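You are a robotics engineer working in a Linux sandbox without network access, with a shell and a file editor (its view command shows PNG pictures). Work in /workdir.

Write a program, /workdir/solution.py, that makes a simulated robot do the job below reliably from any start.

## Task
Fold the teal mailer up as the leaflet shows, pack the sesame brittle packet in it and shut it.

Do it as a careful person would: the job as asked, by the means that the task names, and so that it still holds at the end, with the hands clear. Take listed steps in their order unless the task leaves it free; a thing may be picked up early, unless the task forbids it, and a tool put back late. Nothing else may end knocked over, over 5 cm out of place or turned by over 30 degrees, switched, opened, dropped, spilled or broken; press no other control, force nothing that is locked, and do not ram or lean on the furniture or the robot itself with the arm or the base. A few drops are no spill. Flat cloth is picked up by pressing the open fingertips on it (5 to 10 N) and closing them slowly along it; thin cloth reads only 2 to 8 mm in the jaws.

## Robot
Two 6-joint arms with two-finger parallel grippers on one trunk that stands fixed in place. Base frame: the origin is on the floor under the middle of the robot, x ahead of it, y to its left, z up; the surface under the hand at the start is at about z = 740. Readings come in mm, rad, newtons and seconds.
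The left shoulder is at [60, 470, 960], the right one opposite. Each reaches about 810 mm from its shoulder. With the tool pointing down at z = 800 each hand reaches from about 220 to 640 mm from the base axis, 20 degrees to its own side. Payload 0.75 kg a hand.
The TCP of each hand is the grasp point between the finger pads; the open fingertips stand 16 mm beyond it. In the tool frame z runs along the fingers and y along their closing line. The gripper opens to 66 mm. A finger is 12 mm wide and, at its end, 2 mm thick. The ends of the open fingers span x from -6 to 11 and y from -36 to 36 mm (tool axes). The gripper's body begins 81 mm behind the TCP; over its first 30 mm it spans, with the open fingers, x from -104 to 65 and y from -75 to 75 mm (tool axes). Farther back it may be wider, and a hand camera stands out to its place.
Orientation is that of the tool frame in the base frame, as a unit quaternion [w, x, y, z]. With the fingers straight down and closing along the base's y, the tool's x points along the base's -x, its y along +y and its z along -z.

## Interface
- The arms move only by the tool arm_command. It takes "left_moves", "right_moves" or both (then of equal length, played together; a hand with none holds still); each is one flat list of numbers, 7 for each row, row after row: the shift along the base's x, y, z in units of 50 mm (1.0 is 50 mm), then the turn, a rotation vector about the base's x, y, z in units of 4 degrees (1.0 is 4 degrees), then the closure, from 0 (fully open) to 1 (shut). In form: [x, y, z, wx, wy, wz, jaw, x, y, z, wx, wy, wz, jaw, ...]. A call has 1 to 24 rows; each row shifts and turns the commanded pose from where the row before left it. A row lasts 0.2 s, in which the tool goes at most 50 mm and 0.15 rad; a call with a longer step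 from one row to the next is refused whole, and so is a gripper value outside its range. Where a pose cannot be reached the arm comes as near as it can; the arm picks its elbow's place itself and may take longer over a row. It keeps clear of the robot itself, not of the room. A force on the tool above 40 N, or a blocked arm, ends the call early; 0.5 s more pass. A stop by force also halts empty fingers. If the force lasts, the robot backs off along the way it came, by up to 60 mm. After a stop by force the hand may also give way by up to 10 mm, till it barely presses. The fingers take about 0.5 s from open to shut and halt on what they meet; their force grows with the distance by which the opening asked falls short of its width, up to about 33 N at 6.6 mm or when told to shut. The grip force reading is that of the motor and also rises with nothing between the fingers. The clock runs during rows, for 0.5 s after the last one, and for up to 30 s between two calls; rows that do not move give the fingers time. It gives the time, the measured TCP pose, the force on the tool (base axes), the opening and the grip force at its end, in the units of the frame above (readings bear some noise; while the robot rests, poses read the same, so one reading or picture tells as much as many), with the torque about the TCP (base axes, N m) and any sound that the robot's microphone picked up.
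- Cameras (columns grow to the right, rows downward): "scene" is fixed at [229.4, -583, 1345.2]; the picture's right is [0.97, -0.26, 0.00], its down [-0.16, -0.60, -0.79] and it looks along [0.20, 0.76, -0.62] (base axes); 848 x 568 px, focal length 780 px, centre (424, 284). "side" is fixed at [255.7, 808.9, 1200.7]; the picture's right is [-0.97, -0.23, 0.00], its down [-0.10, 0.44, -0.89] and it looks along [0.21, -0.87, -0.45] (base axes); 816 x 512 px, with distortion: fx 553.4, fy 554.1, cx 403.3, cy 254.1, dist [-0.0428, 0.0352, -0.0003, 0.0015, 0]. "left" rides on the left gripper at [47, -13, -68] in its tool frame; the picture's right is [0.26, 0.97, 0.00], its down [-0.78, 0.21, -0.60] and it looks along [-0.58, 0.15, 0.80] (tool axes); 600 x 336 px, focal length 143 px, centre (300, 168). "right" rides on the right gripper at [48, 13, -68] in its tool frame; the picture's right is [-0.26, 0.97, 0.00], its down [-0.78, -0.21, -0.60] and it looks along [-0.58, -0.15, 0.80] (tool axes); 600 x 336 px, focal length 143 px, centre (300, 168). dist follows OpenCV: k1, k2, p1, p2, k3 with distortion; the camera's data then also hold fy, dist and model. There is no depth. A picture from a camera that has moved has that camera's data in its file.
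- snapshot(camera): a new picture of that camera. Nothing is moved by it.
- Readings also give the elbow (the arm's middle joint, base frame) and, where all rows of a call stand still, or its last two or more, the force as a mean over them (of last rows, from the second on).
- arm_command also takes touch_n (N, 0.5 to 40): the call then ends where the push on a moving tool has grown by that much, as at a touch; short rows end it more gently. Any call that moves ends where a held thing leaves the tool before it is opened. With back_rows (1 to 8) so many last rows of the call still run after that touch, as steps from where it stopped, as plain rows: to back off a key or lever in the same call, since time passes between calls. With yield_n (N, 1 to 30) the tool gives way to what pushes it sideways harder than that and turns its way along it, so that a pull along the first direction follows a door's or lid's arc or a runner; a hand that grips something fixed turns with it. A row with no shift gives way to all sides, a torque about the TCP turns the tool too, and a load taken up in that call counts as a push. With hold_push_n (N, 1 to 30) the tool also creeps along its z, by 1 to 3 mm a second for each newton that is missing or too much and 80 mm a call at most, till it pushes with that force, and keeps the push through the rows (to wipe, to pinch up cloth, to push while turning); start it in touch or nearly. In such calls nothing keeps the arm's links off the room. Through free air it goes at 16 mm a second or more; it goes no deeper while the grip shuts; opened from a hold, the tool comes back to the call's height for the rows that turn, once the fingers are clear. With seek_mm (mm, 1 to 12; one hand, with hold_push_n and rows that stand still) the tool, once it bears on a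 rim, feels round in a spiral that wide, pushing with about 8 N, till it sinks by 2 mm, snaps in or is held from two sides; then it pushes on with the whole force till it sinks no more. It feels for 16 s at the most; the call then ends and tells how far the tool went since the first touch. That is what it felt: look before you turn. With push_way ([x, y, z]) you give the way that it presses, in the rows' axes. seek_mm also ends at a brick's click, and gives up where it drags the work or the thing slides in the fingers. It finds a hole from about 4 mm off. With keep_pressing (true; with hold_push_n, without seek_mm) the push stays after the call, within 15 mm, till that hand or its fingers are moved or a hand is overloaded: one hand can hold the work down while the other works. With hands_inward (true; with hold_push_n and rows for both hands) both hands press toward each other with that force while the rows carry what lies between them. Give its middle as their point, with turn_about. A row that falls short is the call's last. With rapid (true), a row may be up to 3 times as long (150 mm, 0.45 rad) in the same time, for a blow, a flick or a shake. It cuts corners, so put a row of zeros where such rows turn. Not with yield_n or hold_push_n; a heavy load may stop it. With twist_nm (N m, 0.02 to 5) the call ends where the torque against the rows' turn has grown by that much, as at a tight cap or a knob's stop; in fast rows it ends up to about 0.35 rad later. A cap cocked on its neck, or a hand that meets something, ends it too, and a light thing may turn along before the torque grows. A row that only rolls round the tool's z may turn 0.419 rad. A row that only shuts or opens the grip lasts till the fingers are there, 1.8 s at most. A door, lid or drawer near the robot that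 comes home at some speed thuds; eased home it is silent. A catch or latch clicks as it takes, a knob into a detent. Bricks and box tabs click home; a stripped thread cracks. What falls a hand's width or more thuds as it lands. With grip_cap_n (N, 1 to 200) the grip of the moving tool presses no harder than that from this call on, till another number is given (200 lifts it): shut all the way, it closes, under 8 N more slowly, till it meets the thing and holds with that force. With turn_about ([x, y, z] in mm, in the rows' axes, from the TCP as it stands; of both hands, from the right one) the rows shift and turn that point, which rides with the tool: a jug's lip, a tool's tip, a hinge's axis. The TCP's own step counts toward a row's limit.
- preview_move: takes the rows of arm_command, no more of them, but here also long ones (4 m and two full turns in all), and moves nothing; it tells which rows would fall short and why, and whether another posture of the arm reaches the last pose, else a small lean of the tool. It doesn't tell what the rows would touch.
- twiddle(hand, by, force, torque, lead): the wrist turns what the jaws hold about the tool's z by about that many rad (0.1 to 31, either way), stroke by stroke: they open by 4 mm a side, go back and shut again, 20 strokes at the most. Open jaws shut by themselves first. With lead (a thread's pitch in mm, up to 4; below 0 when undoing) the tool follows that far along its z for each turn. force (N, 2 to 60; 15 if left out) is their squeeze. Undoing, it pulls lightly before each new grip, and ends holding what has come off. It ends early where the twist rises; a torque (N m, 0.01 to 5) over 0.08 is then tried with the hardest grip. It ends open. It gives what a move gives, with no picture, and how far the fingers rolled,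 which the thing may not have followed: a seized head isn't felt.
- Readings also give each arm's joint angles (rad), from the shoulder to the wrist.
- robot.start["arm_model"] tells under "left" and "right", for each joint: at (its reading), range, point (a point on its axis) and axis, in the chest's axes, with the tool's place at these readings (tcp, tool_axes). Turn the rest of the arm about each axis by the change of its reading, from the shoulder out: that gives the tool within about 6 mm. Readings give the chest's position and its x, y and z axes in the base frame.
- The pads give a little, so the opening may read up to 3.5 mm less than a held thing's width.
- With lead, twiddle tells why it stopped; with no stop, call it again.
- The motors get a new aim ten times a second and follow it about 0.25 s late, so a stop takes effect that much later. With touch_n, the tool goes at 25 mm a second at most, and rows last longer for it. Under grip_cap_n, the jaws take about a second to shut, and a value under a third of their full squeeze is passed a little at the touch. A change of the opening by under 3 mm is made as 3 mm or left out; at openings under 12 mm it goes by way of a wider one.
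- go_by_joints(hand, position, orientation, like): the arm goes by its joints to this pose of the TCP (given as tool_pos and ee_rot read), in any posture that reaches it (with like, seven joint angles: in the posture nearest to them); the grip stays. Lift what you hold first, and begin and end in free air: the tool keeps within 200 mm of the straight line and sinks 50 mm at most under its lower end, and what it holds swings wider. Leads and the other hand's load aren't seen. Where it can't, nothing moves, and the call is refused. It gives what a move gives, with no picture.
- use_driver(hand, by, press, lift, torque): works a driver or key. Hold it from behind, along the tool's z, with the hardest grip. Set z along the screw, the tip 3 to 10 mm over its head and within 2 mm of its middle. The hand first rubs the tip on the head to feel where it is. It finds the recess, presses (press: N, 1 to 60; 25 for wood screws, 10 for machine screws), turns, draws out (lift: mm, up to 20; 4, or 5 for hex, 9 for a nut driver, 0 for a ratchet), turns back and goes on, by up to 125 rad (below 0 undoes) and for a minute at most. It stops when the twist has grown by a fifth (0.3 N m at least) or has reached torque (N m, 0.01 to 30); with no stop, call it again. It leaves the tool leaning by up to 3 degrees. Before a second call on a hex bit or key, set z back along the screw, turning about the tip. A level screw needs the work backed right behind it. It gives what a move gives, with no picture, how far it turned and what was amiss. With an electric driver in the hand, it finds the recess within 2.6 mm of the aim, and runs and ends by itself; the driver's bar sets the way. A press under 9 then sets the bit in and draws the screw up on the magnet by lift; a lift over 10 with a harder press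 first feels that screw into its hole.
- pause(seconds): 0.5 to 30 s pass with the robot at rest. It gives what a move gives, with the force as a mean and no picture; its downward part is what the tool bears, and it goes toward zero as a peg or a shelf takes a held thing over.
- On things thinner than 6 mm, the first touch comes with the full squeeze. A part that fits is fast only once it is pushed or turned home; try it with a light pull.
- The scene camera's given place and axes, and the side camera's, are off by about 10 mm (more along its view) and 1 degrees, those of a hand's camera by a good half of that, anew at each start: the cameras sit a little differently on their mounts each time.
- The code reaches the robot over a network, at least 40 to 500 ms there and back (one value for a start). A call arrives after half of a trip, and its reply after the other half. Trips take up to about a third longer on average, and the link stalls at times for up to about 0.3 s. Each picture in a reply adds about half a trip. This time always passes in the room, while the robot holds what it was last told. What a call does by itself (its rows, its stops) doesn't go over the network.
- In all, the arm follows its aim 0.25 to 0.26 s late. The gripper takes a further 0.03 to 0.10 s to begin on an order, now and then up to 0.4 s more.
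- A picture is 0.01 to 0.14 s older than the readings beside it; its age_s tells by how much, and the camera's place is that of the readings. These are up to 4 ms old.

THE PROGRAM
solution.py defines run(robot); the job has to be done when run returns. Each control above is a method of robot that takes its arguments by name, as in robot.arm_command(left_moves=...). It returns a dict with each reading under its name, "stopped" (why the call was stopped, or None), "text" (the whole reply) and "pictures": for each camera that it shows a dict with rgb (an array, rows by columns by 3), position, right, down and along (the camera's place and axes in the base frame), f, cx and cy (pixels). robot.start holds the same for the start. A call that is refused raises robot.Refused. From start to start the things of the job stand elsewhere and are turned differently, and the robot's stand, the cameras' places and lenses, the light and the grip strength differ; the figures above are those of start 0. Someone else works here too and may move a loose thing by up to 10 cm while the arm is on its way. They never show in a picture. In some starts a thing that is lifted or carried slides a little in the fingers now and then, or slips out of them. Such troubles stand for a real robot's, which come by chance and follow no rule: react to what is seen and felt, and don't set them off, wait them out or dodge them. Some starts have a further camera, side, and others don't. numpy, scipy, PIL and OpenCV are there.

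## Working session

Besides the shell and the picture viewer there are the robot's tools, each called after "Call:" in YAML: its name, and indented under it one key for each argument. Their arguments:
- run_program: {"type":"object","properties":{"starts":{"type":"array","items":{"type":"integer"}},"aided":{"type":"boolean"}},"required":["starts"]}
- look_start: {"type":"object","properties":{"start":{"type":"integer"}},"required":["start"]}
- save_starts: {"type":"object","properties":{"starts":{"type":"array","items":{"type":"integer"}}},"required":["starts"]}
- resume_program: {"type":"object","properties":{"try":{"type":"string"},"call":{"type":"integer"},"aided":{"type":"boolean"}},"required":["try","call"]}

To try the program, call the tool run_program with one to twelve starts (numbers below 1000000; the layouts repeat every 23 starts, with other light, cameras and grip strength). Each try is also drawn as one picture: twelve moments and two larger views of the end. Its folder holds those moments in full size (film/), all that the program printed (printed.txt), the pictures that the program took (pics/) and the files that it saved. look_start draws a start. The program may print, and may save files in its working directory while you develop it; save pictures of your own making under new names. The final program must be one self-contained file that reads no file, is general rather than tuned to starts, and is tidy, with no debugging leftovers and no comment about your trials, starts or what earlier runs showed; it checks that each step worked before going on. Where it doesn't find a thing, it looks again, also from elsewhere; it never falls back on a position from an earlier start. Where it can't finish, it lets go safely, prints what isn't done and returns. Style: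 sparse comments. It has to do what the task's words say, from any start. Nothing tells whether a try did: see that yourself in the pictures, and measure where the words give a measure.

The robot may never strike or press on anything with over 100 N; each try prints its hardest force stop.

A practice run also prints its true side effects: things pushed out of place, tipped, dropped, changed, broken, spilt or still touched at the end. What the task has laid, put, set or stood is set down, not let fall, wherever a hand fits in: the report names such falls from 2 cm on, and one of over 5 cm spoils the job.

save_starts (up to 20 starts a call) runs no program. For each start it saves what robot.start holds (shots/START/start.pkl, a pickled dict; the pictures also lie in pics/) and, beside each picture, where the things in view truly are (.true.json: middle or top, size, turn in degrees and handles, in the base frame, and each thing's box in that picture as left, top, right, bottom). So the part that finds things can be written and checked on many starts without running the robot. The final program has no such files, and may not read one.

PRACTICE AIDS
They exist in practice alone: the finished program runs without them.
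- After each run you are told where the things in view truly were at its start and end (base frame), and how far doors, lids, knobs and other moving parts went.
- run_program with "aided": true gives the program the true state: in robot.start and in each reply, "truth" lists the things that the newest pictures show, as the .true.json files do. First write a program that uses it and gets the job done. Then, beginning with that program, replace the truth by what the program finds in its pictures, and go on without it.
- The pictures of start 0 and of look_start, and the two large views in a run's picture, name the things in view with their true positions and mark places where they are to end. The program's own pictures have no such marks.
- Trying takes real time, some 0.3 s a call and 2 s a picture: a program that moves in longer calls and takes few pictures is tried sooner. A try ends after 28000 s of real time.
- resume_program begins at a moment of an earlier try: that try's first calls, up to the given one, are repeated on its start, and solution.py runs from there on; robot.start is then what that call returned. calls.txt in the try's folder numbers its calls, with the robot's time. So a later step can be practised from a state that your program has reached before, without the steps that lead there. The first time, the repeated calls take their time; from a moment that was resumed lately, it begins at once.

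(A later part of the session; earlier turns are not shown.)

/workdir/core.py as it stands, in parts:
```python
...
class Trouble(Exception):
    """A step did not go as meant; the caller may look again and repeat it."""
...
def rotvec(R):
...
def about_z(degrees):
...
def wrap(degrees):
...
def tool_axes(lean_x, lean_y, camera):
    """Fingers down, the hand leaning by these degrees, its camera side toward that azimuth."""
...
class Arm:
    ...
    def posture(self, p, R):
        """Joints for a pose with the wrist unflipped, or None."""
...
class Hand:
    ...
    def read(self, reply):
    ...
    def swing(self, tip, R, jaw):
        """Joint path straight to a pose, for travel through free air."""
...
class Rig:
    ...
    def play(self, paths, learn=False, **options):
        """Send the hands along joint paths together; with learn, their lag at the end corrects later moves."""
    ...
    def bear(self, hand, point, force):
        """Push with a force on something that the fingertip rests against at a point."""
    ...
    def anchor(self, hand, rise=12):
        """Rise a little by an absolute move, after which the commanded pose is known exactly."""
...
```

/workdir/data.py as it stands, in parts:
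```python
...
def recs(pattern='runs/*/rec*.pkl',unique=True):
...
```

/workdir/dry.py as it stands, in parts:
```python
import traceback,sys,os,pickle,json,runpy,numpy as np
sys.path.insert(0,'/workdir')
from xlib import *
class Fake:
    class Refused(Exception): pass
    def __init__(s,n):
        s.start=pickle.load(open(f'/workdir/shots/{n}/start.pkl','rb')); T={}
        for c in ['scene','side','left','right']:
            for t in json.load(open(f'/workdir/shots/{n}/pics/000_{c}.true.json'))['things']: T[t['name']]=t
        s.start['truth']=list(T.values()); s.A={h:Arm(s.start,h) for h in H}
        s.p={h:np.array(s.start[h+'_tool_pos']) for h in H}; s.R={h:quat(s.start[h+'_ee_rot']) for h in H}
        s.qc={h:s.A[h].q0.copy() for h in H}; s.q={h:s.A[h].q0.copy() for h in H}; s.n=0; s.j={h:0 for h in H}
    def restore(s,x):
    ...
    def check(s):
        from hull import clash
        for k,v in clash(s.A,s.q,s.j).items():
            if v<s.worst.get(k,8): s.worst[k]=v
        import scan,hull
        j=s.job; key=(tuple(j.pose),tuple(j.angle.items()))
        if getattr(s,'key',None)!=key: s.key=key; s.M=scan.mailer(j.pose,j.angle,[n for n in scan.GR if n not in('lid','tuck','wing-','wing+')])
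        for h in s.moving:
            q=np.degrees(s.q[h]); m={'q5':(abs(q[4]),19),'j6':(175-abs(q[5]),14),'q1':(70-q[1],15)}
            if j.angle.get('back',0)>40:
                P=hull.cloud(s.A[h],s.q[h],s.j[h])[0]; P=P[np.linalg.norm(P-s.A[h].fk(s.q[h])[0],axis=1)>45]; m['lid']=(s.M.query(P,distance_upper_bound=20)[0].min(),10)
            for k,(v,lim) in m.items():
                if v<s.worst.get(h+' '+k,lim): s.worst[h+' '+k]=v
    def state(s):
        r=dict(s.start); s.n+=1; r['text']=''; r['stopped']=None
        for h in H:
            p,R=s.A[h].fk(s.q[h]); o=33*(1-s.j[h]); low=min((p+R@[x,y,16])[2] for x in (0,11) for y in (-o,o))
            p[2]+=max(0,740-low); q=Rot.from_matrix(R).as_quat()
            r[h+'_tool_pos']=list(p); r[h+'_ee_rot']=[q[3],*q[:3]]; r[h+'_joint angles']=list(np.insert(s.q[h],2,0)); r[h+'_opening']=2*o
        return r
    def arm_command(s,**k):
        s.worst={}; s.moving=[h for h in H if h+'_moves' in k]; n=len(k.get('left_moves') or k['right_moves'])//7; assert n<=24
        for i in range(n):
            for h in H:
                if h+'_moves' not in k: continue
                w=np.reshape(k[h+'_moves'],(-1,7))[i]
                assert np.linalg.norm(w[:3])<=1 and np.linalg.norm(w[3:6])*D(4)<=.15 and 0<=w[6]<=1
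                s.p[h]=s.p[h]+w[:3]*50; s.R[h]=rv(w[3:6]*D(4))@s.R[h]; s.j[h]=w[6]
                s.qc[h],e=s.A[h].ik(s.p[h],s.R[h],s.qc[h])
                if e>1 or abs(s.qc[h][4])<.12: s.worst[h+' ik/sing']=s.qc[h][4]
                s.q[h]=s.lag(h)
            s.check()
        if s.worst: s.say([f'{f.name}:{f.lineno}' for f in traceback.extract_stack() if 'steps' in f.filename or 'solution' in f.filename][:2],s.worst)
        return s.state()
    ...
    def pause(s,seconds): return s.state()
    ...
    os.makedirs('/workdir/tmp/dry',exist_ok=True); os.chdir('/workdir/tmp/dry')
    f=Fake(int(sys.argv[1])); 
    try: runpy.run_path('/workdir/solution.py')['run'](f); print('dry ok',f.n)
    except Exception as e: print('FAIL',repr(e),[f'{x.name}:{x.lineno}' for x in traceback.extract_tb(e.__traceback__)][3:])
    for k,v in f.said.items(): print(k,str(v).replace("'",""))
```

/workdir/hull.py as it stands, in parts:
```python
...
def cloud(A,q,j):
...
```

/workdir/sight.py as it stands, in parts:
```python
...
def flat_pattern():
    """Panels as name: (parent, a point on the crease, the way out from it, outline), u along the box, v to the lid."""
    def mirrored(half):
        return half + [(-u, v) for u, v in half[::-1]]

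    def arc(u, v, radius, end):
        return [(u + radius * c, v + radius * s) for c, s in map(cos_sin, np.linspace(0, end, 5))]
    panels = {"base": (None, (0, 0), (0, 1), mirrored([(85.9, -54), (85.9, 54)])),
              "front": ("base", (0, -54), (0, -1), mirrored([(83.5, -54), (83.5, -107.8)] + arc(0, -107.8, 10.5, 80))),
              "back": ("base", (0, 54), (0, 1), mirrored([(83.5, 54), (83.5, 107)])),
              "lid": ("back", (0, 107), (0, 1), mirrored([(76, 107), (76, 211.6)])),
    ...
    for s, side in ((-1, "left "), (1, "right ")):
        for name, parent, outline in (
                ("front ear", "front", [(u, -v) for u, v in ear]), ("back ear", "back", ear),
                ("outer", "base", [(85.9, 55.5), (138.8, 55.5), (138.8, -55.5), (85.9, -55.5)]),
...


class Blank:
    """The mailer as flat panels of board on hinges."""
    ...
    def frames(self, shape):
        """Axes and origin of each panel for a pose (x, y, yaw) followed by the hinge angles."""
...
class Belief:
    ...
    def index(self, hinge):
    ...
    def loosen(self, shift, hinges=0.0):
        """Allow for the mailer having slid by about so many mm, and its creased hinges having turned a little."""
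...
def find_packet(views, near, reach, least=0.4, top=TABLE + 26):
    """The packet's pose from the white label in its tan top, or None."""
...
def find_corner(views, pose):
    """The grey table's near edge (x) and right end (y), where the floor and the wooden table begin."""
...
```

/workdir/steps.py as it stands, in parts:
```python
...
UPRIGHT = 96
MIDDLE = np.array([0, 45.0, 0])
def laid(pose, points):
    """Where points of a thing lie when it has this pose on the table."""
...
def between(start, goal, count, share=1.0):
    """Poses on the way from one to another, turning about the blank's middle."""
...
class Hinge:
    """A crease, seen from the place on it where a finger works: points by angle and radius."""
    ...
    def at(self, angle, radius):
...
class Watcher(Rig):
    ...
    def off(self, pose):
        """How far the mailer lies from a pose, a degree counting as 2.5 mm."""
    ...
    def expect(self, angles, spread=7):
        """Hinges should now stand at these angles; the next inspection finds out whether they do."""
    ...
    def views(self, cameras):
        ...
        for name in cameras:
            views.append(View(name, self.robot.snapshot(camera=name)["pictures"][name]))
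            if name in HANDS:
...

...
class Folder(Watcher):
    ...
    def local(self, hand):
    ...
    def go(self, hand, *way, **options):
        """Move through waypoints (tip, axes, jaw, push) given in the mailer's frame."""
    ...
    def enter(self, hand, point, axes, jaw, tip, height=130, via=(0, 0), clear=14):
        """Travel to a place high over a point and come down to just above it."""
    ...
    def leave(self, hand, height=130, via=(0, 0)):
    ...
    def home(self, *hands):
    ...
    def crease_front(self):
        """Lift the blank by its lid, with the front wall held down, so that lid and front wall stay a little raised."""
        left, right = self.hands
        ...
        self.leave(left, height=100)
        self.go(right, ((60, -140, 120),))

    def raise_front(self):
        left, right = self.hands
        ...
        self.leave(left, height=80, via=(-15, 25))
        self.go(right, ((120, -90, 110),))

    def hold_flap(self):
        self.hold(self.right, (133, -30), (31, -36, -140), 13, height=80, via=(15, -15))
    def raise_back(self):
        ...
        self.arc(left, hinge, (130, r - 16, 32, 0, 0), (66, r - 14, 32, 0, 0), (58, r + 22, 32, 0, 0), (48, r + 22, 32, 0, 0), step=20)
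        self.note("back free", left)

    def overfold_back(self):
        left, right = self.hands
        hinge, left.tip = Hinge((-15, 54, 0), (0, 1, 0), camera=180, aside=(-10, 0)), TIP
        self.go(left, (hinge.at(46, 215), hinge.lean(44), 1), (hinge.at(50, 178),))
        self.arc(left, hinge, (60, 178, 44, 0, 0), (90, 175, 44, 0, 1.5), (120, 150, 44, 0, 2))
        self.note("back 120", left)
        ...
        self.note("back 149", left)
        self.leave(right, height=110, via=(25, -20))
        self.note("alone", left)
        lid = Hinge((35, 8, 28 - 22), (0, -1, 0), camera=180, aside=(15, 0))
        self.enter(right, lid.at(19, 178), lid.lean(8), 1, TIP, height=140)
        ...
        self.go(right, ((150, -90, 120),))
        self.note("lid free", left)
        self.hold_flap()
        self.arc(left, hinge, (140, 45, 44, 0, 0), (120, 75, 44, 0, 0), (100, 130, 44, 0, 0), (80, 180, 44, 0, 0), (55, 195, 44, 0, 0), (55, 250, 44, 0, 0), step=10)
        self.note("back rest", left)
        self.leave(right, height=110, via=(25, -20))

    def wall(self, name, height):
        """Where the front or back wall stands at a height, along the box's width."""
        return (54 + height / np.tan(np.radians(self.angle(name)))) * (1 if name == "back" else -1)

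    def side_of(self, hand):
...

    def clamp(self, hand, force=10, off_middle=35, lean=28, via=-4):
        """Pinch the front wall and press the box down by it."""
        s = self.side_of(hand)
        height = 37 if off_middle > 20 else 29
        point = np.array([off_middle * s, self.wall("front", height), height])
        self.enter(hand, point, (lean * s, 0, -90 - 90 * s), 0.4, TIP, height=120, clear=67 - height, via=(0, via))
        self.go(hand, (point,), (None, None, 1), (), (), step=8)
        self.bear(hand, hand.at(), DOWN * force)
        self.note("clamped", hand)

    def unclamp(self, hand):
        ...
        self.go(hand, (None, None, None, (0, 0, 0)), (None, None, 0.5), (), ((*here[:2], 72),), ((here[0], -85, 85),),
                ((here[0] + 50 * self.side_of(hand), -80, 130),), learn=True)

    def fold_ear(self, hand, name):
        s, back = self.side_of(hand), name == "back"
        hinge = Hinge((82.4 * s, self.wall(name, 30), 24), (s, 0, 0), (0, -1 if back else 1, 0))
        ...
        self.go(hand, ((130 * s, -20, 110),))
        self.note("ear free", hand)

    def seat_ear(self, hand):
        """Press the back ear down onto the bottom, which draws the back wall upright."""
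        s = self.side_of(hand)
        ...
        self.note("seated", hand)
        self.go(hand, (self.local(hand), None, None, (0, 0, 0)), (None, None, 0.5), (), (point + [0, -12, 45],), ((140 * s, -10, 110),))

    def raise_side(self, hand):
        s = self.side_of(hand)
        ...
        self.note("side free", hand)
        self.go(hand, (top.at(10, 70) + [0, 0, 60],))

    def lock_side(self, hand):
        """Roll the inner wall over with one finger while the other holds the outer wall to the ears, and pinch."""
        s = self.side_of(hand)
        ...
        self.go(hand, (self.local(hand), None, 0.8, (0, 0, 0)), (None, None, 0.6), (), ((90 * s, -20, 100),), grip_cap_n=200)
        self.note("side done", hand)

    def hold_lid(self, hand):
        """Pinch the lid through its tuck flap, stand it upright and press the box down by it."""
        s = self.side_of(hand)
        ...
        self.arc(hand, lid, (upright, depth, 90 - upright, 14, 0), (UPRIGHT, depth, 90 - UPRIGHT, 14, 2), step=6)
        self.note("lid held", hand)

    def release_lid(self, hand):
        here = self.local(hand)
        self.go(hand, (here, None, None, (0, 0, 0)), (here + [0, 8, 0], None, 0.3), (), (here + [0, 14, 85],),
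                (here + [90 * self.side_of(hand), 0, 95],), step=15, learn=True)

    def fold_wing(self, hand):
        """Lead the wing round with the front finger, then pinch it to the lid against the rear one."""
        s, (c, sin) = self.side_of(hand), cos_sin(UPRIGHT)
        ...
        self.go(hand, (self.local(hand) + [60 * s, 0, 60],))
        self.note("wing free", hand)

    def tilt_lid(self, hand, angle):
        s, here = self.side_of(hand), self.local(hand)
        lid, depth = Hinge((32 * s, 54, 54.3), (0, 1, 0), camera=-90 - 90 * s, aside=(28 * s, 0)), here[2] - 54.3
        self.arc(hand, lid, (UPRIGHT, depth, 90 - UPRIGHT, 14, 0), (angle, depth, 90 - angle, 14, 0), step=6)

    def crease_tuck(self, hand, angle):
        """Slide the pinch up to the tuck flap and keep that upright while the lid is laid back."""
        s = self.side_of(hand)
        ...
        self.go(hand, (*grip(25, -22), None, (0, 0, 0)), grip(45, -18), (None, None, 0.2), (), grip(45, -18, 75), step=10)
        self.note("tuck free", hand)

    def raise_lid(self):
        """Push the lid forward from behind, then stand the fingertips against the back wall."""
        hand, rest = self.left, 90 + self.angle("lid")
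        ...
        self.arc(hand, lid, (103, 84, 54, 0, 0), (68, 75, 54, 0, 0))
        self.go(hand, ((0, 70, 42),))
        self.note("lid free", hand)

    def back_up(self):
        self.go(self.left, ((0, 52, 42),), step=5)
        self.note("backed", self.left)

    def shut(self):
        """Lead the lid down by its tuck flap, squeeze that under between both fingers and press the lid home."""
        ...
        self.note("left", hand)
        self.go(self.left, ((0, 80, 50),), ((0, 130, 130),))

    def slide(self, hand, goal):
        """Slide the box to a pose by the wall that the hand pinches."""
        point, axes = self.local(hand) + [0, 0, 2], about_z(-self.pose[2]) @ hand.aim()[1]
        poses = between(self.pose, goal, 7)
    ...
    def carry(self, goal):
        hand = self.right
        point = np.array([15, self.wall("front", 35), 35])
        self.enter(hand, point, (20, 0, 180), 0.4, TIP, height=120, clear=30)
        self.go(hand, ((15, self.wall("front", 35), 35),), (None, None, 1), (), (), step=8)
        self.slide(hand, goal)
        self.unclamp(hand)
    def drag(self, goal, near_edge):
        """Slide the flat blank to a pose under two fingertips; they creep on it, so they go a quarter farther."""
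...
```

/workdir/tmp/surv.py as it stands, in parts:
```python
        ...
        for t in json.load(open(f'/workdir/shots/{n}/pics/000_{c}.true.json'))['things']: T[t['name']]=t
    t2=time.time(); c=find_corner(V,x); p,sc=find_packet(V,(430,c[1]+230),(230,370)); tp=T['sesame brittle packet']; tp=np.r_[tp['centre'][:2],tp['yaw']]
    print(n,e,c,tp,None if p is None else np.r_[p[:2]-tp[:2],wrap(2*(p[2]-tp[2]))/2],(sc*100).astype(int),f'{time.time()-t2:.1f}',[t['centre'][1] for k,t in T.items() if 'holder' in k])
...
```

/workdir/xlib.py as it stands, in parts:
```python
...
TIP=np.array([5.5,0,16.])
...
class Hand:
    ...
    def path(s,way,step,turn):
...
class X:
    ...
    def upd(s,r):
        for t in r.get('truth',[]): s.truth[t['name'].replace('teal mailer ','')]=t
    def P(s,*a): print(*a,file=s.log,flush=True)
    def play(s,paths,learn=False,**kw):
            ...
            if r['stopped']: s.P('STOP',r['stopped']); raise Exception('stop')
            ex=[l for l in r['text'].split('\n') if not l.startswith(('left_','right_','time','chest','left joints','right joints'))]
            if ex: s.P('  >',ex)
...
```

```bash
cd /workdir && cat > job.py <<'EOF'
from functools import partial

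from steps import *

PACKET = np.array([(u, v, 0) for u in (-52, -26, 0, 26, 52) for v in (-24, 24)])


class Job(Folder):
    """Decides from what has been seen which step comes next, and where the mailer and the packet have to lie for it."""

    def __init__(self, robot):
        super().__init__(robot)
        self.corner = self.packet = self.holding = None
        self.locked, self.packed, self.tries = set(), False, {}

    def other(self, hand):
        return self.left if hand is self.right else self.right

    def station(self, name):
        """Poses that both arms work well in, on the table and clear of what stands on the next one."""
        x, y = self.corner
        return np.array({"flat": (max(378, x + 75), min(max(50, y + 190), y + 350), -38),
                         "sides": (max(388, x + 68), min(max(40, y + 215), 105), -90),
                         "lid": (max(368, x + 62), max(5, y + 140), -90),
                         "shut": (max(375, x + 70), max(-15, y + 120), -15)}[name], float)

    def let_go(self):
        holding, self.holding = self.holding, None
        if holding:
            (self.unclamp if holding[1] == "wall" else self.release_lid)(holding[0])

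    def hold_wall(self, hand):
        if self.holding != (hand, "wall"):
            self.let_go()
            self.clamp(hand)
            self.holding = (hand, "wall")

    def hold_by_lid(self, hand):
        if self.holding != (hand, "lid"):
            if self.angle("lid") < -15:
                self.hold_wall(self.other(hand))
            else:
                self.let_go()
            self.hold_lid(hand)
            self.let_go()
            self.holding = (hand, "lid")

    def bring_to(self, name):
        goal = self.station(name)
        for _ in range(9):
            if self.off(goal) < (14 if self.angle("front") < 60 else 20):
                return
            self.let_go()
            if self.angle("front") < 60:
                self.drag(self.next_drag(goal), self.corner[0])
            else:
                self.carry(goal)
            self.inspect()
        raise Trouble("the mailer does not stay where it is put")

    def next_drag(self, goal):
        """Far turns are made in parts, and only where the blank has room to swing."""
        here, there, spin = laid(self.pose, MIDDLE), laid(goal, MIDDLE), wrap(goal[2] - self.pose[2])
        far = np.linalg.norm(there - here)
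        spin = np.clip(spin, *np.array([-1, 1]) * np.interp(far, (25, 80), (45, 8)))
        middle, yaw = here + (there - here) * min(1, 110 / (far + 1e-9)), self.pose[2] + spin
        return np.r_[(middle - about_z(yaw) @ MIDDLE)[:2], yaw]

    def room(self, packet):
        """How far a packet would lie from all that the folding sweeps over."""
        flat, sides, corners = self.station("flat"), self.station("sides"), laid(packet, PACKET)
        swept = [laid(flat, MIDDLE), laid(flat, (0, 0, 0)), laid(sides, (0, 0, 0))]
        room = np.linalg.norm(corners[:, None] - swept, axis=2).min() - 222
        blank = np.concatenate([laid(pose, self.belief.blank.rim[::4]) for pose in between(self.pose, [*flat[:2], self.pose[2]], 4)])
        return min(room, np.linalg.norm(corners[:, None] - blank, axis=2).min() - 12)

    def parking_place(self):
        x, y = self.corner
        places = []
        for place in np.mgrid[x + 50:min(x + 420, 625):10, max(y - 30, -250):0:10, -135:1:45].reshape(3, -1).T:
            corners, hand = laid(place, PACKET), laid(place, [(65, 0, 0), (-65, 0, 0), (0, 75, 0), (0, -75, 0)])
            room = min(self.room(place), corners[:, 0].min() - x - 10, hand[:, 1].min() - y + 78)
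            places.append((min(room, 22) - 0.02 * np.hypot(place[0] - 490, place[1] + 200) - 0.3 * max(y - place[1], 0), tuple(place)))
        for _, place in sorted(places, reverse=True):
            if max(self.ease(place, flip, lean) for flip in (0, 180) for lean in (-12, 0, 12)) > 3:
                return np.array(place)
        raise Trouble("there is no place for the packet")

    def grip(self, pose, flip, lean, height):
        """Tip and axes of the hand over a packet; it leans along the packet, toward its camera's side."""
        return np.array([*pose[:2], TABLE + height]), about_z(pose[2] + flip) @ tool_axes(lean, 0, 0)

    def ease(self, pose, flip, lean):
        grips = [self.grip(pose, flip, lean, height) for height in (13, 115)]
        return min(self.right.arm.ease(tip - R @ TIP, R) for tip, R in grips)

    def see_packet(self, cameras, near, reach, least=0.45, top=TABLE + 26):
        """The packet's pose, with the yaw nearest to that of the pose where it is looked for."""
        pose = find_packet(self.views(cameras), near, reach, least, top)
        self.note(f"packet seen {pose}")
        return None if pose is None else np.r_[pose[:2], near[2] + wrap(2 * (pose[2] - near[2])) / 2]

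    def seek_packet(self):
        hand, (x, y) = self.right, self.corner
        hand.tip = TIP
        for spot, lean in (((330, -200, 990), -8), ((430, y + 90, 930), -20), ((400, y + 230, 950), -20)):
            self.play({hand: hand.swing(np.array(spot), tool_axes(lean, -8, 180), 0)})
            self.packet = self.see_packet(self.cameras, (440, y + 200, 0), (250, 340), 0.36)
            if self.packet is not None:
                return
        raise Trouble("the packet is nowhere to be seen")

    def take_packet(self, goal):
        """Grip the packet in a way that also suits the goal; gives the hand's lean and the goal as the hand will lie there."""
        hand = self.right
        if self.packet is None:
            self.seek_packet()
        hand.tip = TIP
        for _ in range(4):
            aim, leans = self.packet, (0, 6, -6, 12, -12, 20, -20)
            here, there = ({(flip, lean): self.ease(pose, flip, lean) for flip in (0, 180) for lean in leans} for pose in (aim, goal))
            _, flip, last, lean = max((min(here[a, lean], there[b, lean], 10) - 0.2 * abs(lean) - 0.015 * abs(wrap(aim[2] + a - goal[2] - b)), a, b, lean)
                                      for a, lean in here for b in (0, 180))
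            self.play({hand: hand.swing(*self.grip(aim, flip, lean, 115), 0)})
            self.packet = self.see_packet(["right"], aim, (110, 110))
            if self.packet is None:
                self.seek_packet()
            elif np.abs(self.packet - aim).max() < 25:
                self.move(hand, self.grip(self.packet, flip, lean, 52), learn=True)
                closer = self.see_packet(["right"], self.packet, (12, 12))
                if closer is not None:
                    break
                self.move(hand, self.grip(self.packet, flip, lean, 115))
        else:
            raise Trouble("the packet is not where it was seen")
        self.packet = None
        self.move(hand, self.grip(closer, flip, lean, 36), self.grip(closer, flip, lean, 13), step=8)
        self.move(hand, (None, None, 1), *[()] * 6, grip_cap_n=14)
        if not 42 < hand.opening < 52:
            raise Trouble("the packet is not in the fingers")
        self.carrying = True
        self.move(hand, self.grip(closer, flip, lean, 30), step=10)
        return partial(self.grip, flip=last, lean=lean)

    def lead_packet(self, tip, R):
        """Carry the packet low and level, rolling the wrist the way round that its joint allows."""
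        hand = self.right
        here, axes = hand.aim()
        self.move(hand, *[(here + (tip - here) * k, hand.arm.pose(q)[1]) for k, (q, _, _) in
                          zip(np.linspace(0, 1, 60)[1:], [])])
        goal = hand.arm.posture(tip - R @ TIP, R)
        if goal is None:
            raise Trouble("the packet's place is out of reach")
        spin = np.degrees(rotvec(R @ axes.T)[2])
        roll = np.degrees(goal[5] - hand.q[5] - (goal[0] - hand.q[0]) * hand.arm.axes[0, 2] / hand.arm.axes[5, 2]) * hand.arm.axes[5, 2]
        spin += 360 * round((roll - spin) / 360)
        self.move(hand, *[(here + (tip - here) * k, about_z(spin * k) @ axes) for k in np.linspace(0, 1, 5)[1:-1]], (tip, R))

    def put_packet(self, grip, goal, floor):
        hand = self.right
        self.move(hand, grip(goal, height=floor + 19), step=8)
        self.press(hand, 4)
        self.carrying = False
        self.note(f"packet down {hand.opening}", hand)
        self.move(hand, (None, None, 0.15, (0, 0, 0)), (), (), grip(goal, height=70), (*grip(goal, height=115), 0), grip_cap_n=200)
        self.packet = self.see_packet(["right"], goal, (40, 40), top=TABLE + floor + 26)

    def park_packet(self):
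        place = self.parking_place()
        grip = self.take_packet(place)
        self.lead_packet(*grip(place, height=30))
        self.put_packet(grip, place, 0)

    def pack(self):
        hand = self.right
        self.let_go()
        self.home(self.left)
        grip = self.take_packet(self.pose)
        beside = np.r_[self.place((160, -6, 0))[:2], self.pose[2]]
        self.lead_packet(*grip(beside, height=30))
        pose = self.pose
        self.look(self.left)
        if self.off(pose) > 15:
            self.put_packet(grip, beside, 0)
            return
        inside = np.r_[self.place((0, -3, 0))[:2], self.pose[2]]
        self.move(hand, grip(beside, height=80), grip(inside, height=80), grip(inside, height=45), learn=True)
        self.put_packet(grip, inside, 2.7)
        self.packed = self.packet is not None and np.abs(self.packet - inside).max() < 24
        self.go(hand, ((30, -90, 130),))

    def raise_walls(self):
        if self.angle("back") < 35:
            self.raise_back()
        else:
            self.come_behind()
        self.overfold_back()

    def tuck_ear(self, hand, name):
        self.hold_wall(self.other(hand))
        self.fold_ear(hand, name)

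    def close_side(self, hand):
        self.hold_wall(self.other(hand))
        if self.angle(hand.name + " outer") < 30:
            if self.angle("back") < 86:
                self.seat_ear(hand)
            self.raise_side(hand)
            return
        clicks = self.clicks
        self.lock_side(hand)
        if self.clicks > clicks:
            self.locked.add(hand.name)

    def turn_wing(self, hand):
        self.hold_by_lid(self.other(hand))
        self.fold_wing(hand)

    def fold_tuck(self):
        self.hold_by_lid(self.left)
        self.tilt_lid(self.left, 80)
        self.clamp(self.right)
        self.holding = (self.right, "wall")
        self.crease_tuck(self.left, 80)
        self.let_go()

    def close_lid(self):
        if self.angle("lid") < -15:
            self.hold_wall(self.right)
            self.raise_lid()
            self.let_go()
            return
        self.let_go()
        self.back_up()
        self.shut()

    def steps(self):
        """The leaflet's steps as (what is wanted, whether it is so, where it is done, how)."""
        angle, left, right = self.angle, self.left, self.right
        parked = angle("front") > 14 or self.packet is not None and self.room(self.packet) > 0
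        steps = [("the packet out of the way", parked, None, self.park_packet),
                 ("the front wall creased", angle("front") > 14, "flat", self.crease_front),
                 ("the front wall up", angle("front") > 70, "flat", self.raise_front),
                 ("the back wall up", angle("back") > 70, "flat", self.raise_walls)]
        steps += [(f"the {hand.name} {name} ear in", angle(f"{hand.name} {name} ear") > 72, "sides", partial(self.tuck_ear, hand, name))
                  for hand in (right, left) for name in ("front", "back")]
        steps += [(f"the {hand.name} side wall locked", hand.name in self.locked, "sides", partial(self.close_side, hand))
                  for hand in (left, right)]
        steps += [(f"the {hand.name} lid wing folded", angle(hand.name + " wing") > 78, "lid", partial(self.turn_wing, hand))
                  for hand in (left, right)]
        return steps + [("the tuck flap folded", angle("tuck") > 40, "lid", self.fold_tuck),
                        ("the packet inside", self.packed, "lid", self.pack),
                        ("the lid shut", angle("lid") > 86, "shut", self.close_lid)]

    def back_off(self):
        """Let go of everything and take both hands up and away."""
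        self.holding, self.carrying = None, False
        for hand in self.hands:
            for move in (lambda: self.move(hand, (None, None, min(hand.jaw, 0.6) if hand.opening < 30 else 0, (0, 0, 0)), (), grip_cap_n=200),
                         lambda: self.anchor(hand),
                         lambda: self.move(hand, (np.r_[hand.at()[:2] + 0.1 * (hand.arm.points[0, :2] - hand.at()[:2]), max(hand.at()[2], 950)],))):
                try:
                    move()
                except (Trouble, self.robot.Refused):
                    pass
        self.home(*self.hands)

    def survey(self):
        for hand in self.hands:
            self.anchor(hand)
        self.home(*self.hands)
        self.corner = find_corner(self.inspect((190, 230), 180), self.pose)
        self.seek_packet()

    def work(self):
        """Do the first step that is not done, again and again; gives what is left undone."""
        troubled = False
        while True:
            try:
                if troubled:
                    self.back_off()
                    self.inspect()
                troubled, what = False, "the mailer found"
                if self.corner is None:
                    self.survey()
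                left = [step for step in self.steps() if not step[1]]
                if not left:
                    return []
                what, _, station, how = left[0]
                if self.tries.get(what, 0) >= 5:
                    return [step[0] for step in left]
                self.begin(what)
                self.tries[what] = self.tries.get(what, 0) + 1
                if station:
                    self.bring_to(station)
                how()
                self.inspect()
            except (Trouble, self.robot.Refused) as trouble:
                self.note(f"TROUBLE {trouble}")
                troubled, self.tries[None] = True, self.tries.get(None, 0) + 1
                if self.tries[None] > self.patience:
                    return [step[0] for step in self.steps() if not step[1]] if self.corner is not None else ["the mailer found"]
EOF
python3 - <<'EOF'
s=open('/workdir/job.py').read()
s=s.replace('''        self.move(hand, *[(here + (tip - here) * k, hand.arm.pose(q)[1]) for k, (q, _, _) in
                          zip(np.linspace(0, 1, 60)[1:], [])])
''','')
open('/workdir/job.py','w').write(s)
s=open('/workdir/steps.py').read()
def rep(a,b):
    global s
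    assert s.count(a)==1,(a,s.count(a)); s=s.replace(a,b)
rep('''        self.go(right, ((60, -140, 120),))
''','''        self.go(right, ((60, -140, 120),))
        self.expect({"front": 25, "lid": 7}, 5)
''')
rep('''        self.go(right, ((120, -90, 110),))
''','''        self.go(right, ((120, -90, 110),))
        self.expect({"front": 82})
''')
rep('''        self.note("back free", left)
''','''        self.note("back free", left)

    def come_behind(self):
        self.hold_flap()
        hinge = Hinge((-15, 54, 0), (0, 1, 0), camera=180, aside=(-10, 0))
        self.enter(self.left, hinge.at(30, 240), hinge.lean(44), 1, TIP, height=170)
''')
rep('''        self.leave(right, height=110, via=(25, -20))
        self.note("alone", left)
''','''        self.expect({"back": 149, "lid": 10, "left back ear": -31, "right back ear": -31})
        self.leave(right, height=110, via=(25, -20))
        self.note("alone", left)
''')
rep('''        self.note("lid free", left)
''','''        self.note("lid free", left)
        self.expect({"back": 155, "lid": -32, "left back ear": -58, "right back ear": -58})
        self.belief.loosen(4)
''')
rep('''        self.note("back rest", left)
        self.leave(right, height=110, via=(25, -20))
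''','''        self.note("back rest", left)
        self.expect({"back": 88, "lid": -28, "left back ear": -34, "right back ear": -34})
        self.leave(right, height=110, via=(25, -20))
        self.go(left, ((-40, 200, 260),))
        self.home(left)
''')
rep('''    def clamp(self, hand, force=10, off_middle=35, lean=28, via=-4):
        """Pinch the front wall and press the box down by it."""
        s = self.side_of(hand)
        height = 37 if off_middle > 20 else 29
        point = np.array([off_middle * s, self.wall("front", height), height])
        self.enter(hand, point, (lean * s, 0, -90 - 90 * s), 0.4, TIP, height=120, clear=67 - height, via=(0, via))
        self.go(hand, (point,), (None, None, 1), (), (), step=8)
        self.bear(hand, hand.at(), DOWN * force)
        self.note("clamped", hand)
''','''    def pinch_front(self, hand, off_middle, lean):
        """Take the front wall between the fingers; once the wings are folded, only its middle is free."""
        s, height, via = self.side_of(hand), 37, -4
        if self.angle(hand.name + " wing") > 40:
            off_middle, lean, height, via = -8, 10, 29, -25
        self.enter(hand, (off_middle * s, self.wall("front", height), height), (lean * s, 0, -90 - 90 * s), 0.4, TIP,
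                   height=120, clear=67 - height, via=(0, via))
        self.go(hand, ((off_middle * s, self.wall("front", height), height),), (None, None, 1), (), (), step=8)
        self.belief.loosen(2)

    def clamp(self, hand):
        self.pinch_front(hand, 35, 28)
        self.bear(hand, hand.at(), DOWN * 11)
        self.belief.expect("front", max(self.angle("front"), 89), 3)
        self.note("clamped", hand)
''')
rep('''((here[0] + 50 * self.side_of(hand), -80, 130),), learn=True)
''','''((here[0] + 50 * self.side_of(hand), -80, 130),), learn=True)
        self.belief.expect("front", self.angle("front") - 3, 5)
        self.belief.loosen(2)
''')
rep('''        self.note("ear free", hand)
''','''        self.note("ear free", hand)
        self.expect({f"{hand.name} {name} ear": 88})
        self.belief.expect("back", self.angle("back") - 3 * back, 4)
''')
rep('''((140 * s, -10, 110),))
''','''((140 * s, -10, 110),))
        self.belief.expect("back", 88, 3)
''')
rep('''        self.go(hand, (top.at(10, 70) + [0, 0, 60],))
''','''        self.go(hand, (top.at(10, 70) + [0, 0, 60],))
        self.expect({hand.name + " outer": 50, hand.name + " top": 28, hand.name + " inner": 15})
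''')
rep('''        self.note("side done", hand)
''','''        self.note("side done", hand)
        for hinge, angle in (("outer", 89.5), ("top", 81.5), ("inner", 98), ("front ear", 90), ("back ear", 90)):
            self.belief.expect(f"{hand.name} {hinge}", angle, 1.5)
''')
rep('''        self.note("lid held", hand)
''','''        self.note("lid held", hand)
        self.belief.expect("lid", UPRIGHT - 90, 4)
        self.belief.loosen(3)
''')
rep('''(here + [90 * self.side_of(hand), 0, 95],), step=15, learn=True)
''','''(here + [90 * self.side_of(hand), 0, 95],), step=15, learn=True)
        self.belief.expect("lid", -4, 6)
        self.belief.loosen(3)
''')
rep('''        self.note("wing free", hand)
''','''        self.note("wing free", hand)
        self.expect({hand.name + " wing": 92})
''')
rep('''(angle, depth, 90 - angle, 14, 0), step=6)
''','''(angle, depth, 90 - angle, 14, 0), step=6)
        self.belief.expect("lid", angle - 92, 4)
        self.belief.loosen(3)
''')
rep('''        self.note("tuck free", hand)
''','''        self.note("tuck free", hand)
        self.go(hand, ((150 * s, 60, 200),))
        self.expect({"lid": -45, "tuck": 57})
''')
rep('''        self.go(hand, ((0, 70, 42),))
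        self.note("lid free", hand)

    def back_up(self):
        self.go(self.left, ((0, 52, 42),), step=5)
''','''        self.go(hand, ((0, 90, 50),))
        self.note("lid free", hand)
        self.expect({"lid": -4, "tuck": self.angle("tuck") - 3})

    def back_up(self):
        """Stand the left fingertips against the back wall."""
        hand, axes = self.left, (0, 54, 180)
        if np.linalg.norm(self.local(hand) - (0, 90, 50)) > 30:
            self.enter(hand, (0, 90, 50), axes, 1, TIP, height=150, clear=0, via=(0, 60))
        self.go(hand, ((0, 70, 42), axes), ((0, 52, 42),), step=5)
''')
rep('''        self.go(self.left, ((0, 80, 50),), ((0, 130, 130),))
''','''        self.go(self.left, ((0, 80, 50),), ((0, 130, 130),))
        self.robot.pause(seconds=10)
        self.belief.loosen(4)
        self.expect({"lid": 91, "tuck": 88}, 3)
''')
rep('''        point = np.array([15, self.wall("front", 35), 35])
        self.enter(hand, point, (20, 0, 180), 0.4, TIP, height=120, clear=30)
        self.go(hand, ((15, self.wall("front", 35), 35),), (None, None, 1), (), (), step=8)
''','''        self.pinch_front(hand, 15, 20)
''')
open('/workdir/steps.py','w').write(s)
EOF
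cat > dev.py <<'EOF'
import sys,os,pickle,time,traceback; sys.path.insert(0,'/workdir')
from job import *
import job as jobmod
np.set_printoptions(precision=1,suppress=True,linewidth=200)
TRUE={'front wall':'front','back wall':'back','lid':'lid','tuck flap':'tuck',**{f'{w} {a}':f'{w} {b}' for w in HANDS for a,b in {'front ear':'front ear','back ear':'back ear','outer wall':'outer','wall top':'top','inner wall':'inner','lid wing':'wing'}.items()}}
AB={v:(v[0].upper() if v!='lid' else v) if ' ' not in v else ''.join(w[0] for w in v.split()[1:])+'-+'[v[0]=='r'] for v in TRUE.values()}
class Spy:
    def __init__(s,r,d): s.r=r; s.d=d; s.start=r.start; s.Refused=r.Refused
    def __getattr__(s,k):
        def f(*a,**kw):
            r=getattr(s.r,k)(*a,**kw); s.d.calls+=1; s.d.upd(r)
            ex=[l for l in r.get('text','').split('\n') if l and not l.startswith(('left_','right_','time','chest','left joints','right joints'))]
            if ex and k!='snapshot': s.d.P('  >',s.d.calls,ex)
            return r
        return f
class Stop(Exception): pass
class Dev(Job):
    patience=3; until=None; shown={}
    def __init__(s,robot,resume=None):
        s.fake=type(robot).__name__=='Fake'; log=open('log.txt','w'); s.calls=0; s.truth={}; s.upd(robot.start)
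        if resume:
            import glob; run,call=resume
            s.__dict__.update(pickle.load(open(glob.glob(f'/workdir/runs/{run}*/ck{call:03d}.pkl')[0],'rb'))); s.belief.blank=Blank()
            if s.fake: robot.restore(s)
        else: Job.__init__(s,robot)
        s.log=log; s.robot=Spy(robot,s); s.recs=[]; s.t0=time.process_time()
        if s.fake: robot.job=s
    def upd(s,r):
        for t in r.get('truth',[]): s.truth[t['name'].replace('teal mailer ','')]=t
    def P(s,*a): print(*a,file=s.log,flush=True)
    def true_pose(s):
        m=s.truth.get('teal mailer'); return np.array([*m['centre'][:2],m['yaw']],float) if m else np.zeros(3)
    def angles(s): return {TRUE[k]:v['now'] for k,v in s.truth.items() if k in TRUE and 'now' in v}
    def note(s,tag,hand=None,fit=None):
        A=s.angles(); ch={k:v for k,v in A.items() if abs(v-s.shown.get(k,0))>1.9}; s.shown={**s.shown,**ch}; t=s.truth.get('teal mailer',{}).get('tilt')
        o=[s.calls,tag,' '.join(f'{AB[k]}={v:.0f}' for k,v in ch.items()),*(['tilt',t] if t else [])]
        if fit is not None:
            e=fit.x[:3]-s.true_pose(); e[2]=wrap(e[2])
            o+=[hand.name[0] if hand else '',f'{fit.share:.2f}/{fit.expected.sum():.0f}','@',*fit.x[:3].round().astype(int),'err',*e.round().astype(int),' '.join(f'!{AB[k]}{fit.x[s.belief.index(k)]:.0f}' for k,v in A.items() if abs(fit.x[s.belief.index(k)]-v)>4)]
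        elif hand: o+=[s.local(hand),'F',s.net(hand),'max',*[int(np.linalg.norm(h.force)) for h in s.hands]]
        s.P(*o)
    def net(s,h): return (about_z(-s.pose[2])@h.force).round().astype(int)
    def views(s,cameras):
        V=Job.views(s,cameras)
        s.recs.append(dict(call=s.calls,cams=list(cameras),x=s.belief.x.copy(),cov=s.belief.cov.astype('f8'),doubts=dict(s.doubts),joints={h.name:h.joints for h in s.hands},mounts={h.name:h.mount for h in s.hands},pose=s.true_pose(),angle=s.angles(),stage=[f.name for f in traceback.extract_stack() if 'job.py' in f.filename or 'steps.py' in f.filename]))
        pickle.dump(s.recs,open('recs.pkl','wb')); return V
    def begin(s,what):
        s.P('==',s.calls,what,'try',s.tries.get(what,0),f'cpu {time.process_time()-s.t0:.0f}',s.corner if len(s.tries)<2 else '')
        if not s.fake:
            b=s.belief.blank; s.belief.blank=None
            pickle.dump({k:v for k,v in s.__dict__.items() if k not in('robot','log','fake','recs')},open(f'ck{s.calls:03d}.pkl','wb')); s.belief.blank=b
        if s.until and s.until in what or s.tries.get(what,0)>=s.most: raise Stop
    most=3
    def go_on(s,until=None):
        s.until=until
        try: s.P('LEFT',s.work())
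        except Stop: s.P('STOP')
        s.P('END',s.calls,s.true_pose(),{AB[k]:round(v) for k,v in s.angles().items()},s.truth.get('sesame brittle packet',{}).get('centre'))
class Dry(Dev):
    def press(s,hand,force): s.move(hand,(hand.aim()[0]-[0,0,3],))
    def skim(s,hand,*way,rows=0): s.move(hand,*way,(hand.aim()[0]-[0,0,5],) if not way else ())
    def look(s,hand): pass
    def inspect(s,*a): s.doubts={}
    def survey(s):
        s.belief.x[:3]=s.true_pose(); s.home(*s.hands); s.corner=np.array(s.robot.r.corner,float); p=s.truth['sesame brittle packet']; s.packet=np.r_[p['centre'][:2],p['yaw']]
    def see_packet(s,cameras,near,*a,**k): return np.array(near,float)
    def lock_side(s,h): Job.lock_side(s,h); s.clicks+=1
    def note(s,tag,*a):
        if 'TROUBLE' in tag: print(tag,[f'{x.name}:{x.lineno}' for x in traceback.extract_tb(sys.exc_info()[2])][1:-1]); raise Stop
def Make(robot,resume=None): return (Dry if type(robot).__name__=='Fake' else Dev)(robot,resume)
EOF
cat > solution.py <<'EOF'
import sys; sys.path.insert(0,'/workdir')
from dev import *
def run(robot):
    Make(robot).go_on()
EOF
python3 - <<'EOF'
s=open('/workdir/dry.py').read()
s=s.replace("s.n=0; s.j={h:0 for h in H}","s.n=0; s.j={h:0 for h in H}; s.corner=CORNER[n%23]; s.said={}")
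s=s.replace("class Fake:","""CORNER=[(237,-210),(187,-160),(237,-160),(237,-210),(237,-210),(187,-110),(187,-110),(237,-160),(187,-160),(237,-160),(187,-160),(187,-210),(237,-110),(187,-310),(237,-260),(287,-160),(187,-310),(187,-260),(287,-260),(187,-260),(337,-210),(187,-160),(187,-110)]
class Fake:""")
a=s.index("        import scan,hull"); b=s.index("            for k,(v,lim) in m.items()")
s=s[:a]+'''        import hull
        j=s.job; key=tuple(j.belief.x[:19]); bl=j.belief.blank
        if getattr(s,'key',None)!=key:
            s.key=key; R,t=bl.frames(j.belief.x); k=np.isin(bl.dot_panel,[bl.names.index(n) for n in('lid','tuck','left wing','right wing')])
            s.M=hull.cKDTree(np.einsum('nij,nj->ni',R[bl.dot_panel[k]],bl.dots[k])+t[bl.dot_panel[k]])
        for h in s.moving:
            q=np.degrees(s.q[h]); m={'q5':(abs(q[4]),17),'j6':(175-abs(q[5]),8),'q1':(70-q[1],6)}; P=hull.cloud(s.A[h],s.q[h],s.j[h])[0]
            for nm,(dx,dy,r,z) in dict(cyl=(210,-105,18,78),filt=(390,-105,27,88),cap=(110,-115,22,30),red=(145,-200,15,25)).items():
                m[nm]=(np.maximum(np.hypot(P[:,0]-s.corner[0]-dx,P[:,1]-s.corner[1]-dy)-r,P[:,2]-740-z).min(),15)
            m['bars']=(np.maximum(s.corner[1]+618-P[:,1],P[:,2]-762).min(),10)
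            if j.angle('back')>40 and s.lid:
                P=P[np.linalg.norm(P-s.A[h].fk(s.q[h])[0],axis=1)>45]; m['lid']=(s.M.query(P,distance_upper_bound=20)[0].min(),10)
'''+s[b:]
s=s.replace("r[h+'_opening']=2*o","r[h+'_opening']=max(2*o,48*(s.cap==14))").replace("        s.worst={}; s.moving","        s.cap=k.get('grip_cap_n',s.cap); s.worst={}; s.moving").replace("    said={}","    cap=200; lid='lid' in sys.argv")
s=s.replace("[f'{f.name}:{f.lineno}' for f in traceback.extract_stack() if 'steps' in f.filename or 'solution' in f.filename][:2]","[f'{f.name}:{f.lineno}' for f in traceback.extract_stack() if ('steps' in f.filename or 'job' in f.filename) and f.name not in ('work','go','arc','enter','bring_to','hold','hold_wall')][-1:]")
a=s.index("    f=Fake(int")
s=s[:a]+'''    for n in [int(a) for a in sys.argv[1:] if a.isdigit()]:
        f=Fake(n)
        try: runpy.run_path('/workdir/solution.py')['run'](f); print(n,f.corner,'dry ok',f.n)
        except Exception as e: print('FAIL',repr(e),[f'{x.name}:{x.lineno}' for x in traceback.extract_tb(e.__traceback__)][3:])
        print('  ',' | '.join(k+' '+' '.join(f"{a.replace('left ','L').replace('right ','R')}={b}" for a,b in v.items()) for k,v in f.said.items()))
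'''
open('/workdir/dry.py','w').write(s)
EOF
time python3 dry.py 19 lid
```

```text
19 (187, -260) dry ok 303
   fold_wing:447 Llid=2 Rlid=1 | fold_wing:450 Llid=3 Rlid=4 | release_lid:432 Rlid=2 | hold_lid:421 Llid=2 | hold_lid:423 Llid=2 | hold_lid:425 Llid=2 | tilt_lid:459 Llid=1 | crease_tuck:470 Llid=1 | crease_tuck:473 Llid=1 | crease_tuck:476 Llid=2 | slide:537 Rlid=1 | raise_lid:486 Llid=2 | raise_lid:489 Llid=1 | raise_lid:490 Llid=1 | shut:518 Rlid=9 | shut:522 Rlid=9
real	0m12.152s
user	0m12.152s
sys	0m0.120s
```

```bash
cd /workdir && (python3 dry.py 0 5 6 12 13 15 17 20 22 > tmp/dry.txt 2>&1 &) 
```

```text
(no output)
```

Call:
run_program:
  starts: [19]
  aided: true

```text
start 19: the program ran to its end; ended at 232 s after 157 calls; force stops 0; side effects: none; picture: runs/056_start19/film.png
truly, at the start (base frame, mm): teal mailer middle [420.0, -13.0, 741.0], turned 4.0 degrees; sesame brittle packet middle [466.0, -183.0, 753.0], turned -156.0 degrees; teal mailer inside top [420.0, -9.0, 743.0], turned 4.0 degrees; pleated sleeve middle [505.0, -400.0, 782.0], turned 90.0 degrees; carbon cartridge middle [395.0, -365.0, 776.0], turned 90.0 degrees; teal mailer left lid wing middle [315.0, 141.0, 741.0], turned to 0.0 degrees (shut 90.0, open 0.0); teal mailer left back ear middle [309.0, 59.0, 741.0], turned to 0.0 degrees (shut 90.0, open 0.0); teal mailer lid middle [409.0, 146.0, 741.0], turned to -0.0 degrees (shut 90.0, open 0.0); teal mailer back wall middle [414.0, 67.0, 741.0], turned to -0.0 degrees (shut 90.0, open 0.0); teal mailer tuck flap middle [404.0, 221.0, 741.0], turned to -0.0 degrees (shut 90.0, open 0.0); teal mailer left outer wall middle [308.0, -21.0, 741.0], turned to -0.0 degrees (shut 90.0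, open 0.0); teal mailer left wall top middle [278.0, -23.0, 741.0], turned to 0.0 degrees (shut 90.0, open 0.0); teal mailer left inner wall middle [249.0, -25.0, 741.0], turned to 0.0 degrees (shut 90.0, open 0.0); teal mailer right lid wing middle [502.0, 154.0, 741.0], turned to 0.0 degrees (shut 90.0, open 0.0); teal mailer right back ear middle [520.0, 73.0, 741.0], turned to 0.0 degrees (shut 90.0, open 0.0); filter lever middle [286.0, -360.0, 749.0], turned -120.0 degrees
truly, at the end (base frame, mm): teal mailer middle [370.0, 43.0, 742.0], turned -40.0 degrees; sesame brittle packet middle [501.0, -218.0, 753.0], turned -180.0 degrees; teal mailer inside top [372.0, 46.0, 743.0], turned -40.0 degrees; teal mailer right front ear middle [401.0, -86.0, 742.0], turned to 0.3 degrees (shut 90.0, open 0.0); teal mailer tuck flap middle [519.0, 224.0, 742.0], turned to 1.0 degrees (shut 90.0, open 0.0); teal mailer front wall middle [319.0, -19.0, 742.0], turned to 0.0 degrees (shut 90.0, open 0.0); teal mailer lid middle [472.0, 166.0, 742.0], turned to -0.1 degrees (shut 90.0, open 0.0); teal mailer right outer wall middle [456.0, -29.0, 742.0], turned to 0.1 degrees (shut 90.0, open 0.0); teal mailer left lid wing middle [400.0, 226.0, 742.0], turned to -0.0 degrees (shut 90.0, open 0.0); teal mailer right lid wing middle [544.0, 107.0, 742.0], turned to 0.3 degrees (shut 90.0, open 0.0); teal mailer right wall top middle [479.0, -48.0, 742.0], turned to -0.0 degrees (shut 90.0, open 0.0); teal mailer right inner wall middle [502.0, -67.0, 742.0], turned to -0.0 degrees (shut 90.0, open 0.0); teal mailer left front ear middle [238.0, 50.0, 742.0], turned to 0.3 degrees (shut 90.0, open 0.0); teal mailer back wall middle [421.0, 105.0, 742.0], turned to 0.0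 degrees (shut 90.0, open 0.0); holder bar middle [385.0, 371.0, 750.0], turned -180.0 degrees; teal mailer left back ear middle [339.0, 171.0, 742.0], turned to 0.4 degrees (shut 90.0, open 0.0)
truly, parts that move: teal mailer left lid wing turns from 90 (shut) to 0 (open) degrees: 0 at the start, 0 to 0.5 on the way, -0 at the end; teal mailer left back ear turns from 90 (shut) to 0 (open) degrees: 0 at the start, 0 to 0.4 on the way, 0.4 at the end; teal mailer lid turns from 90 (shut) to 0 (open) degrees: -0 at the start, -0.6 to 0.8 on the way, -0.1 at the end; teal mailer back wall turns from 90 (shut) to 0 (open) degrees: -0 at the start, -0.4 to 0.5 on the way, 0 at the end; teal mailer tuck flap turns from 90 (shut) to 0 (open) degrees: -0 at the start, -0 to 1.1 on the way, 1 at the end; teal mailer left outer wall turns from 90 (shut) to 0 (open) degrees: -0 at the start, -0 to 0.1 on the way, 0.1 at the end; teal mailer left wall top turns from 90 (shut) to 0 (open) degrees: 0 at the start, 0 to 0 on the way, -0 at the end; teal mailer left inner wall turns from 90 (shut) to 0 (open) degrees: 0 at the start, 0 to 0 on the way, -0 at the end
```

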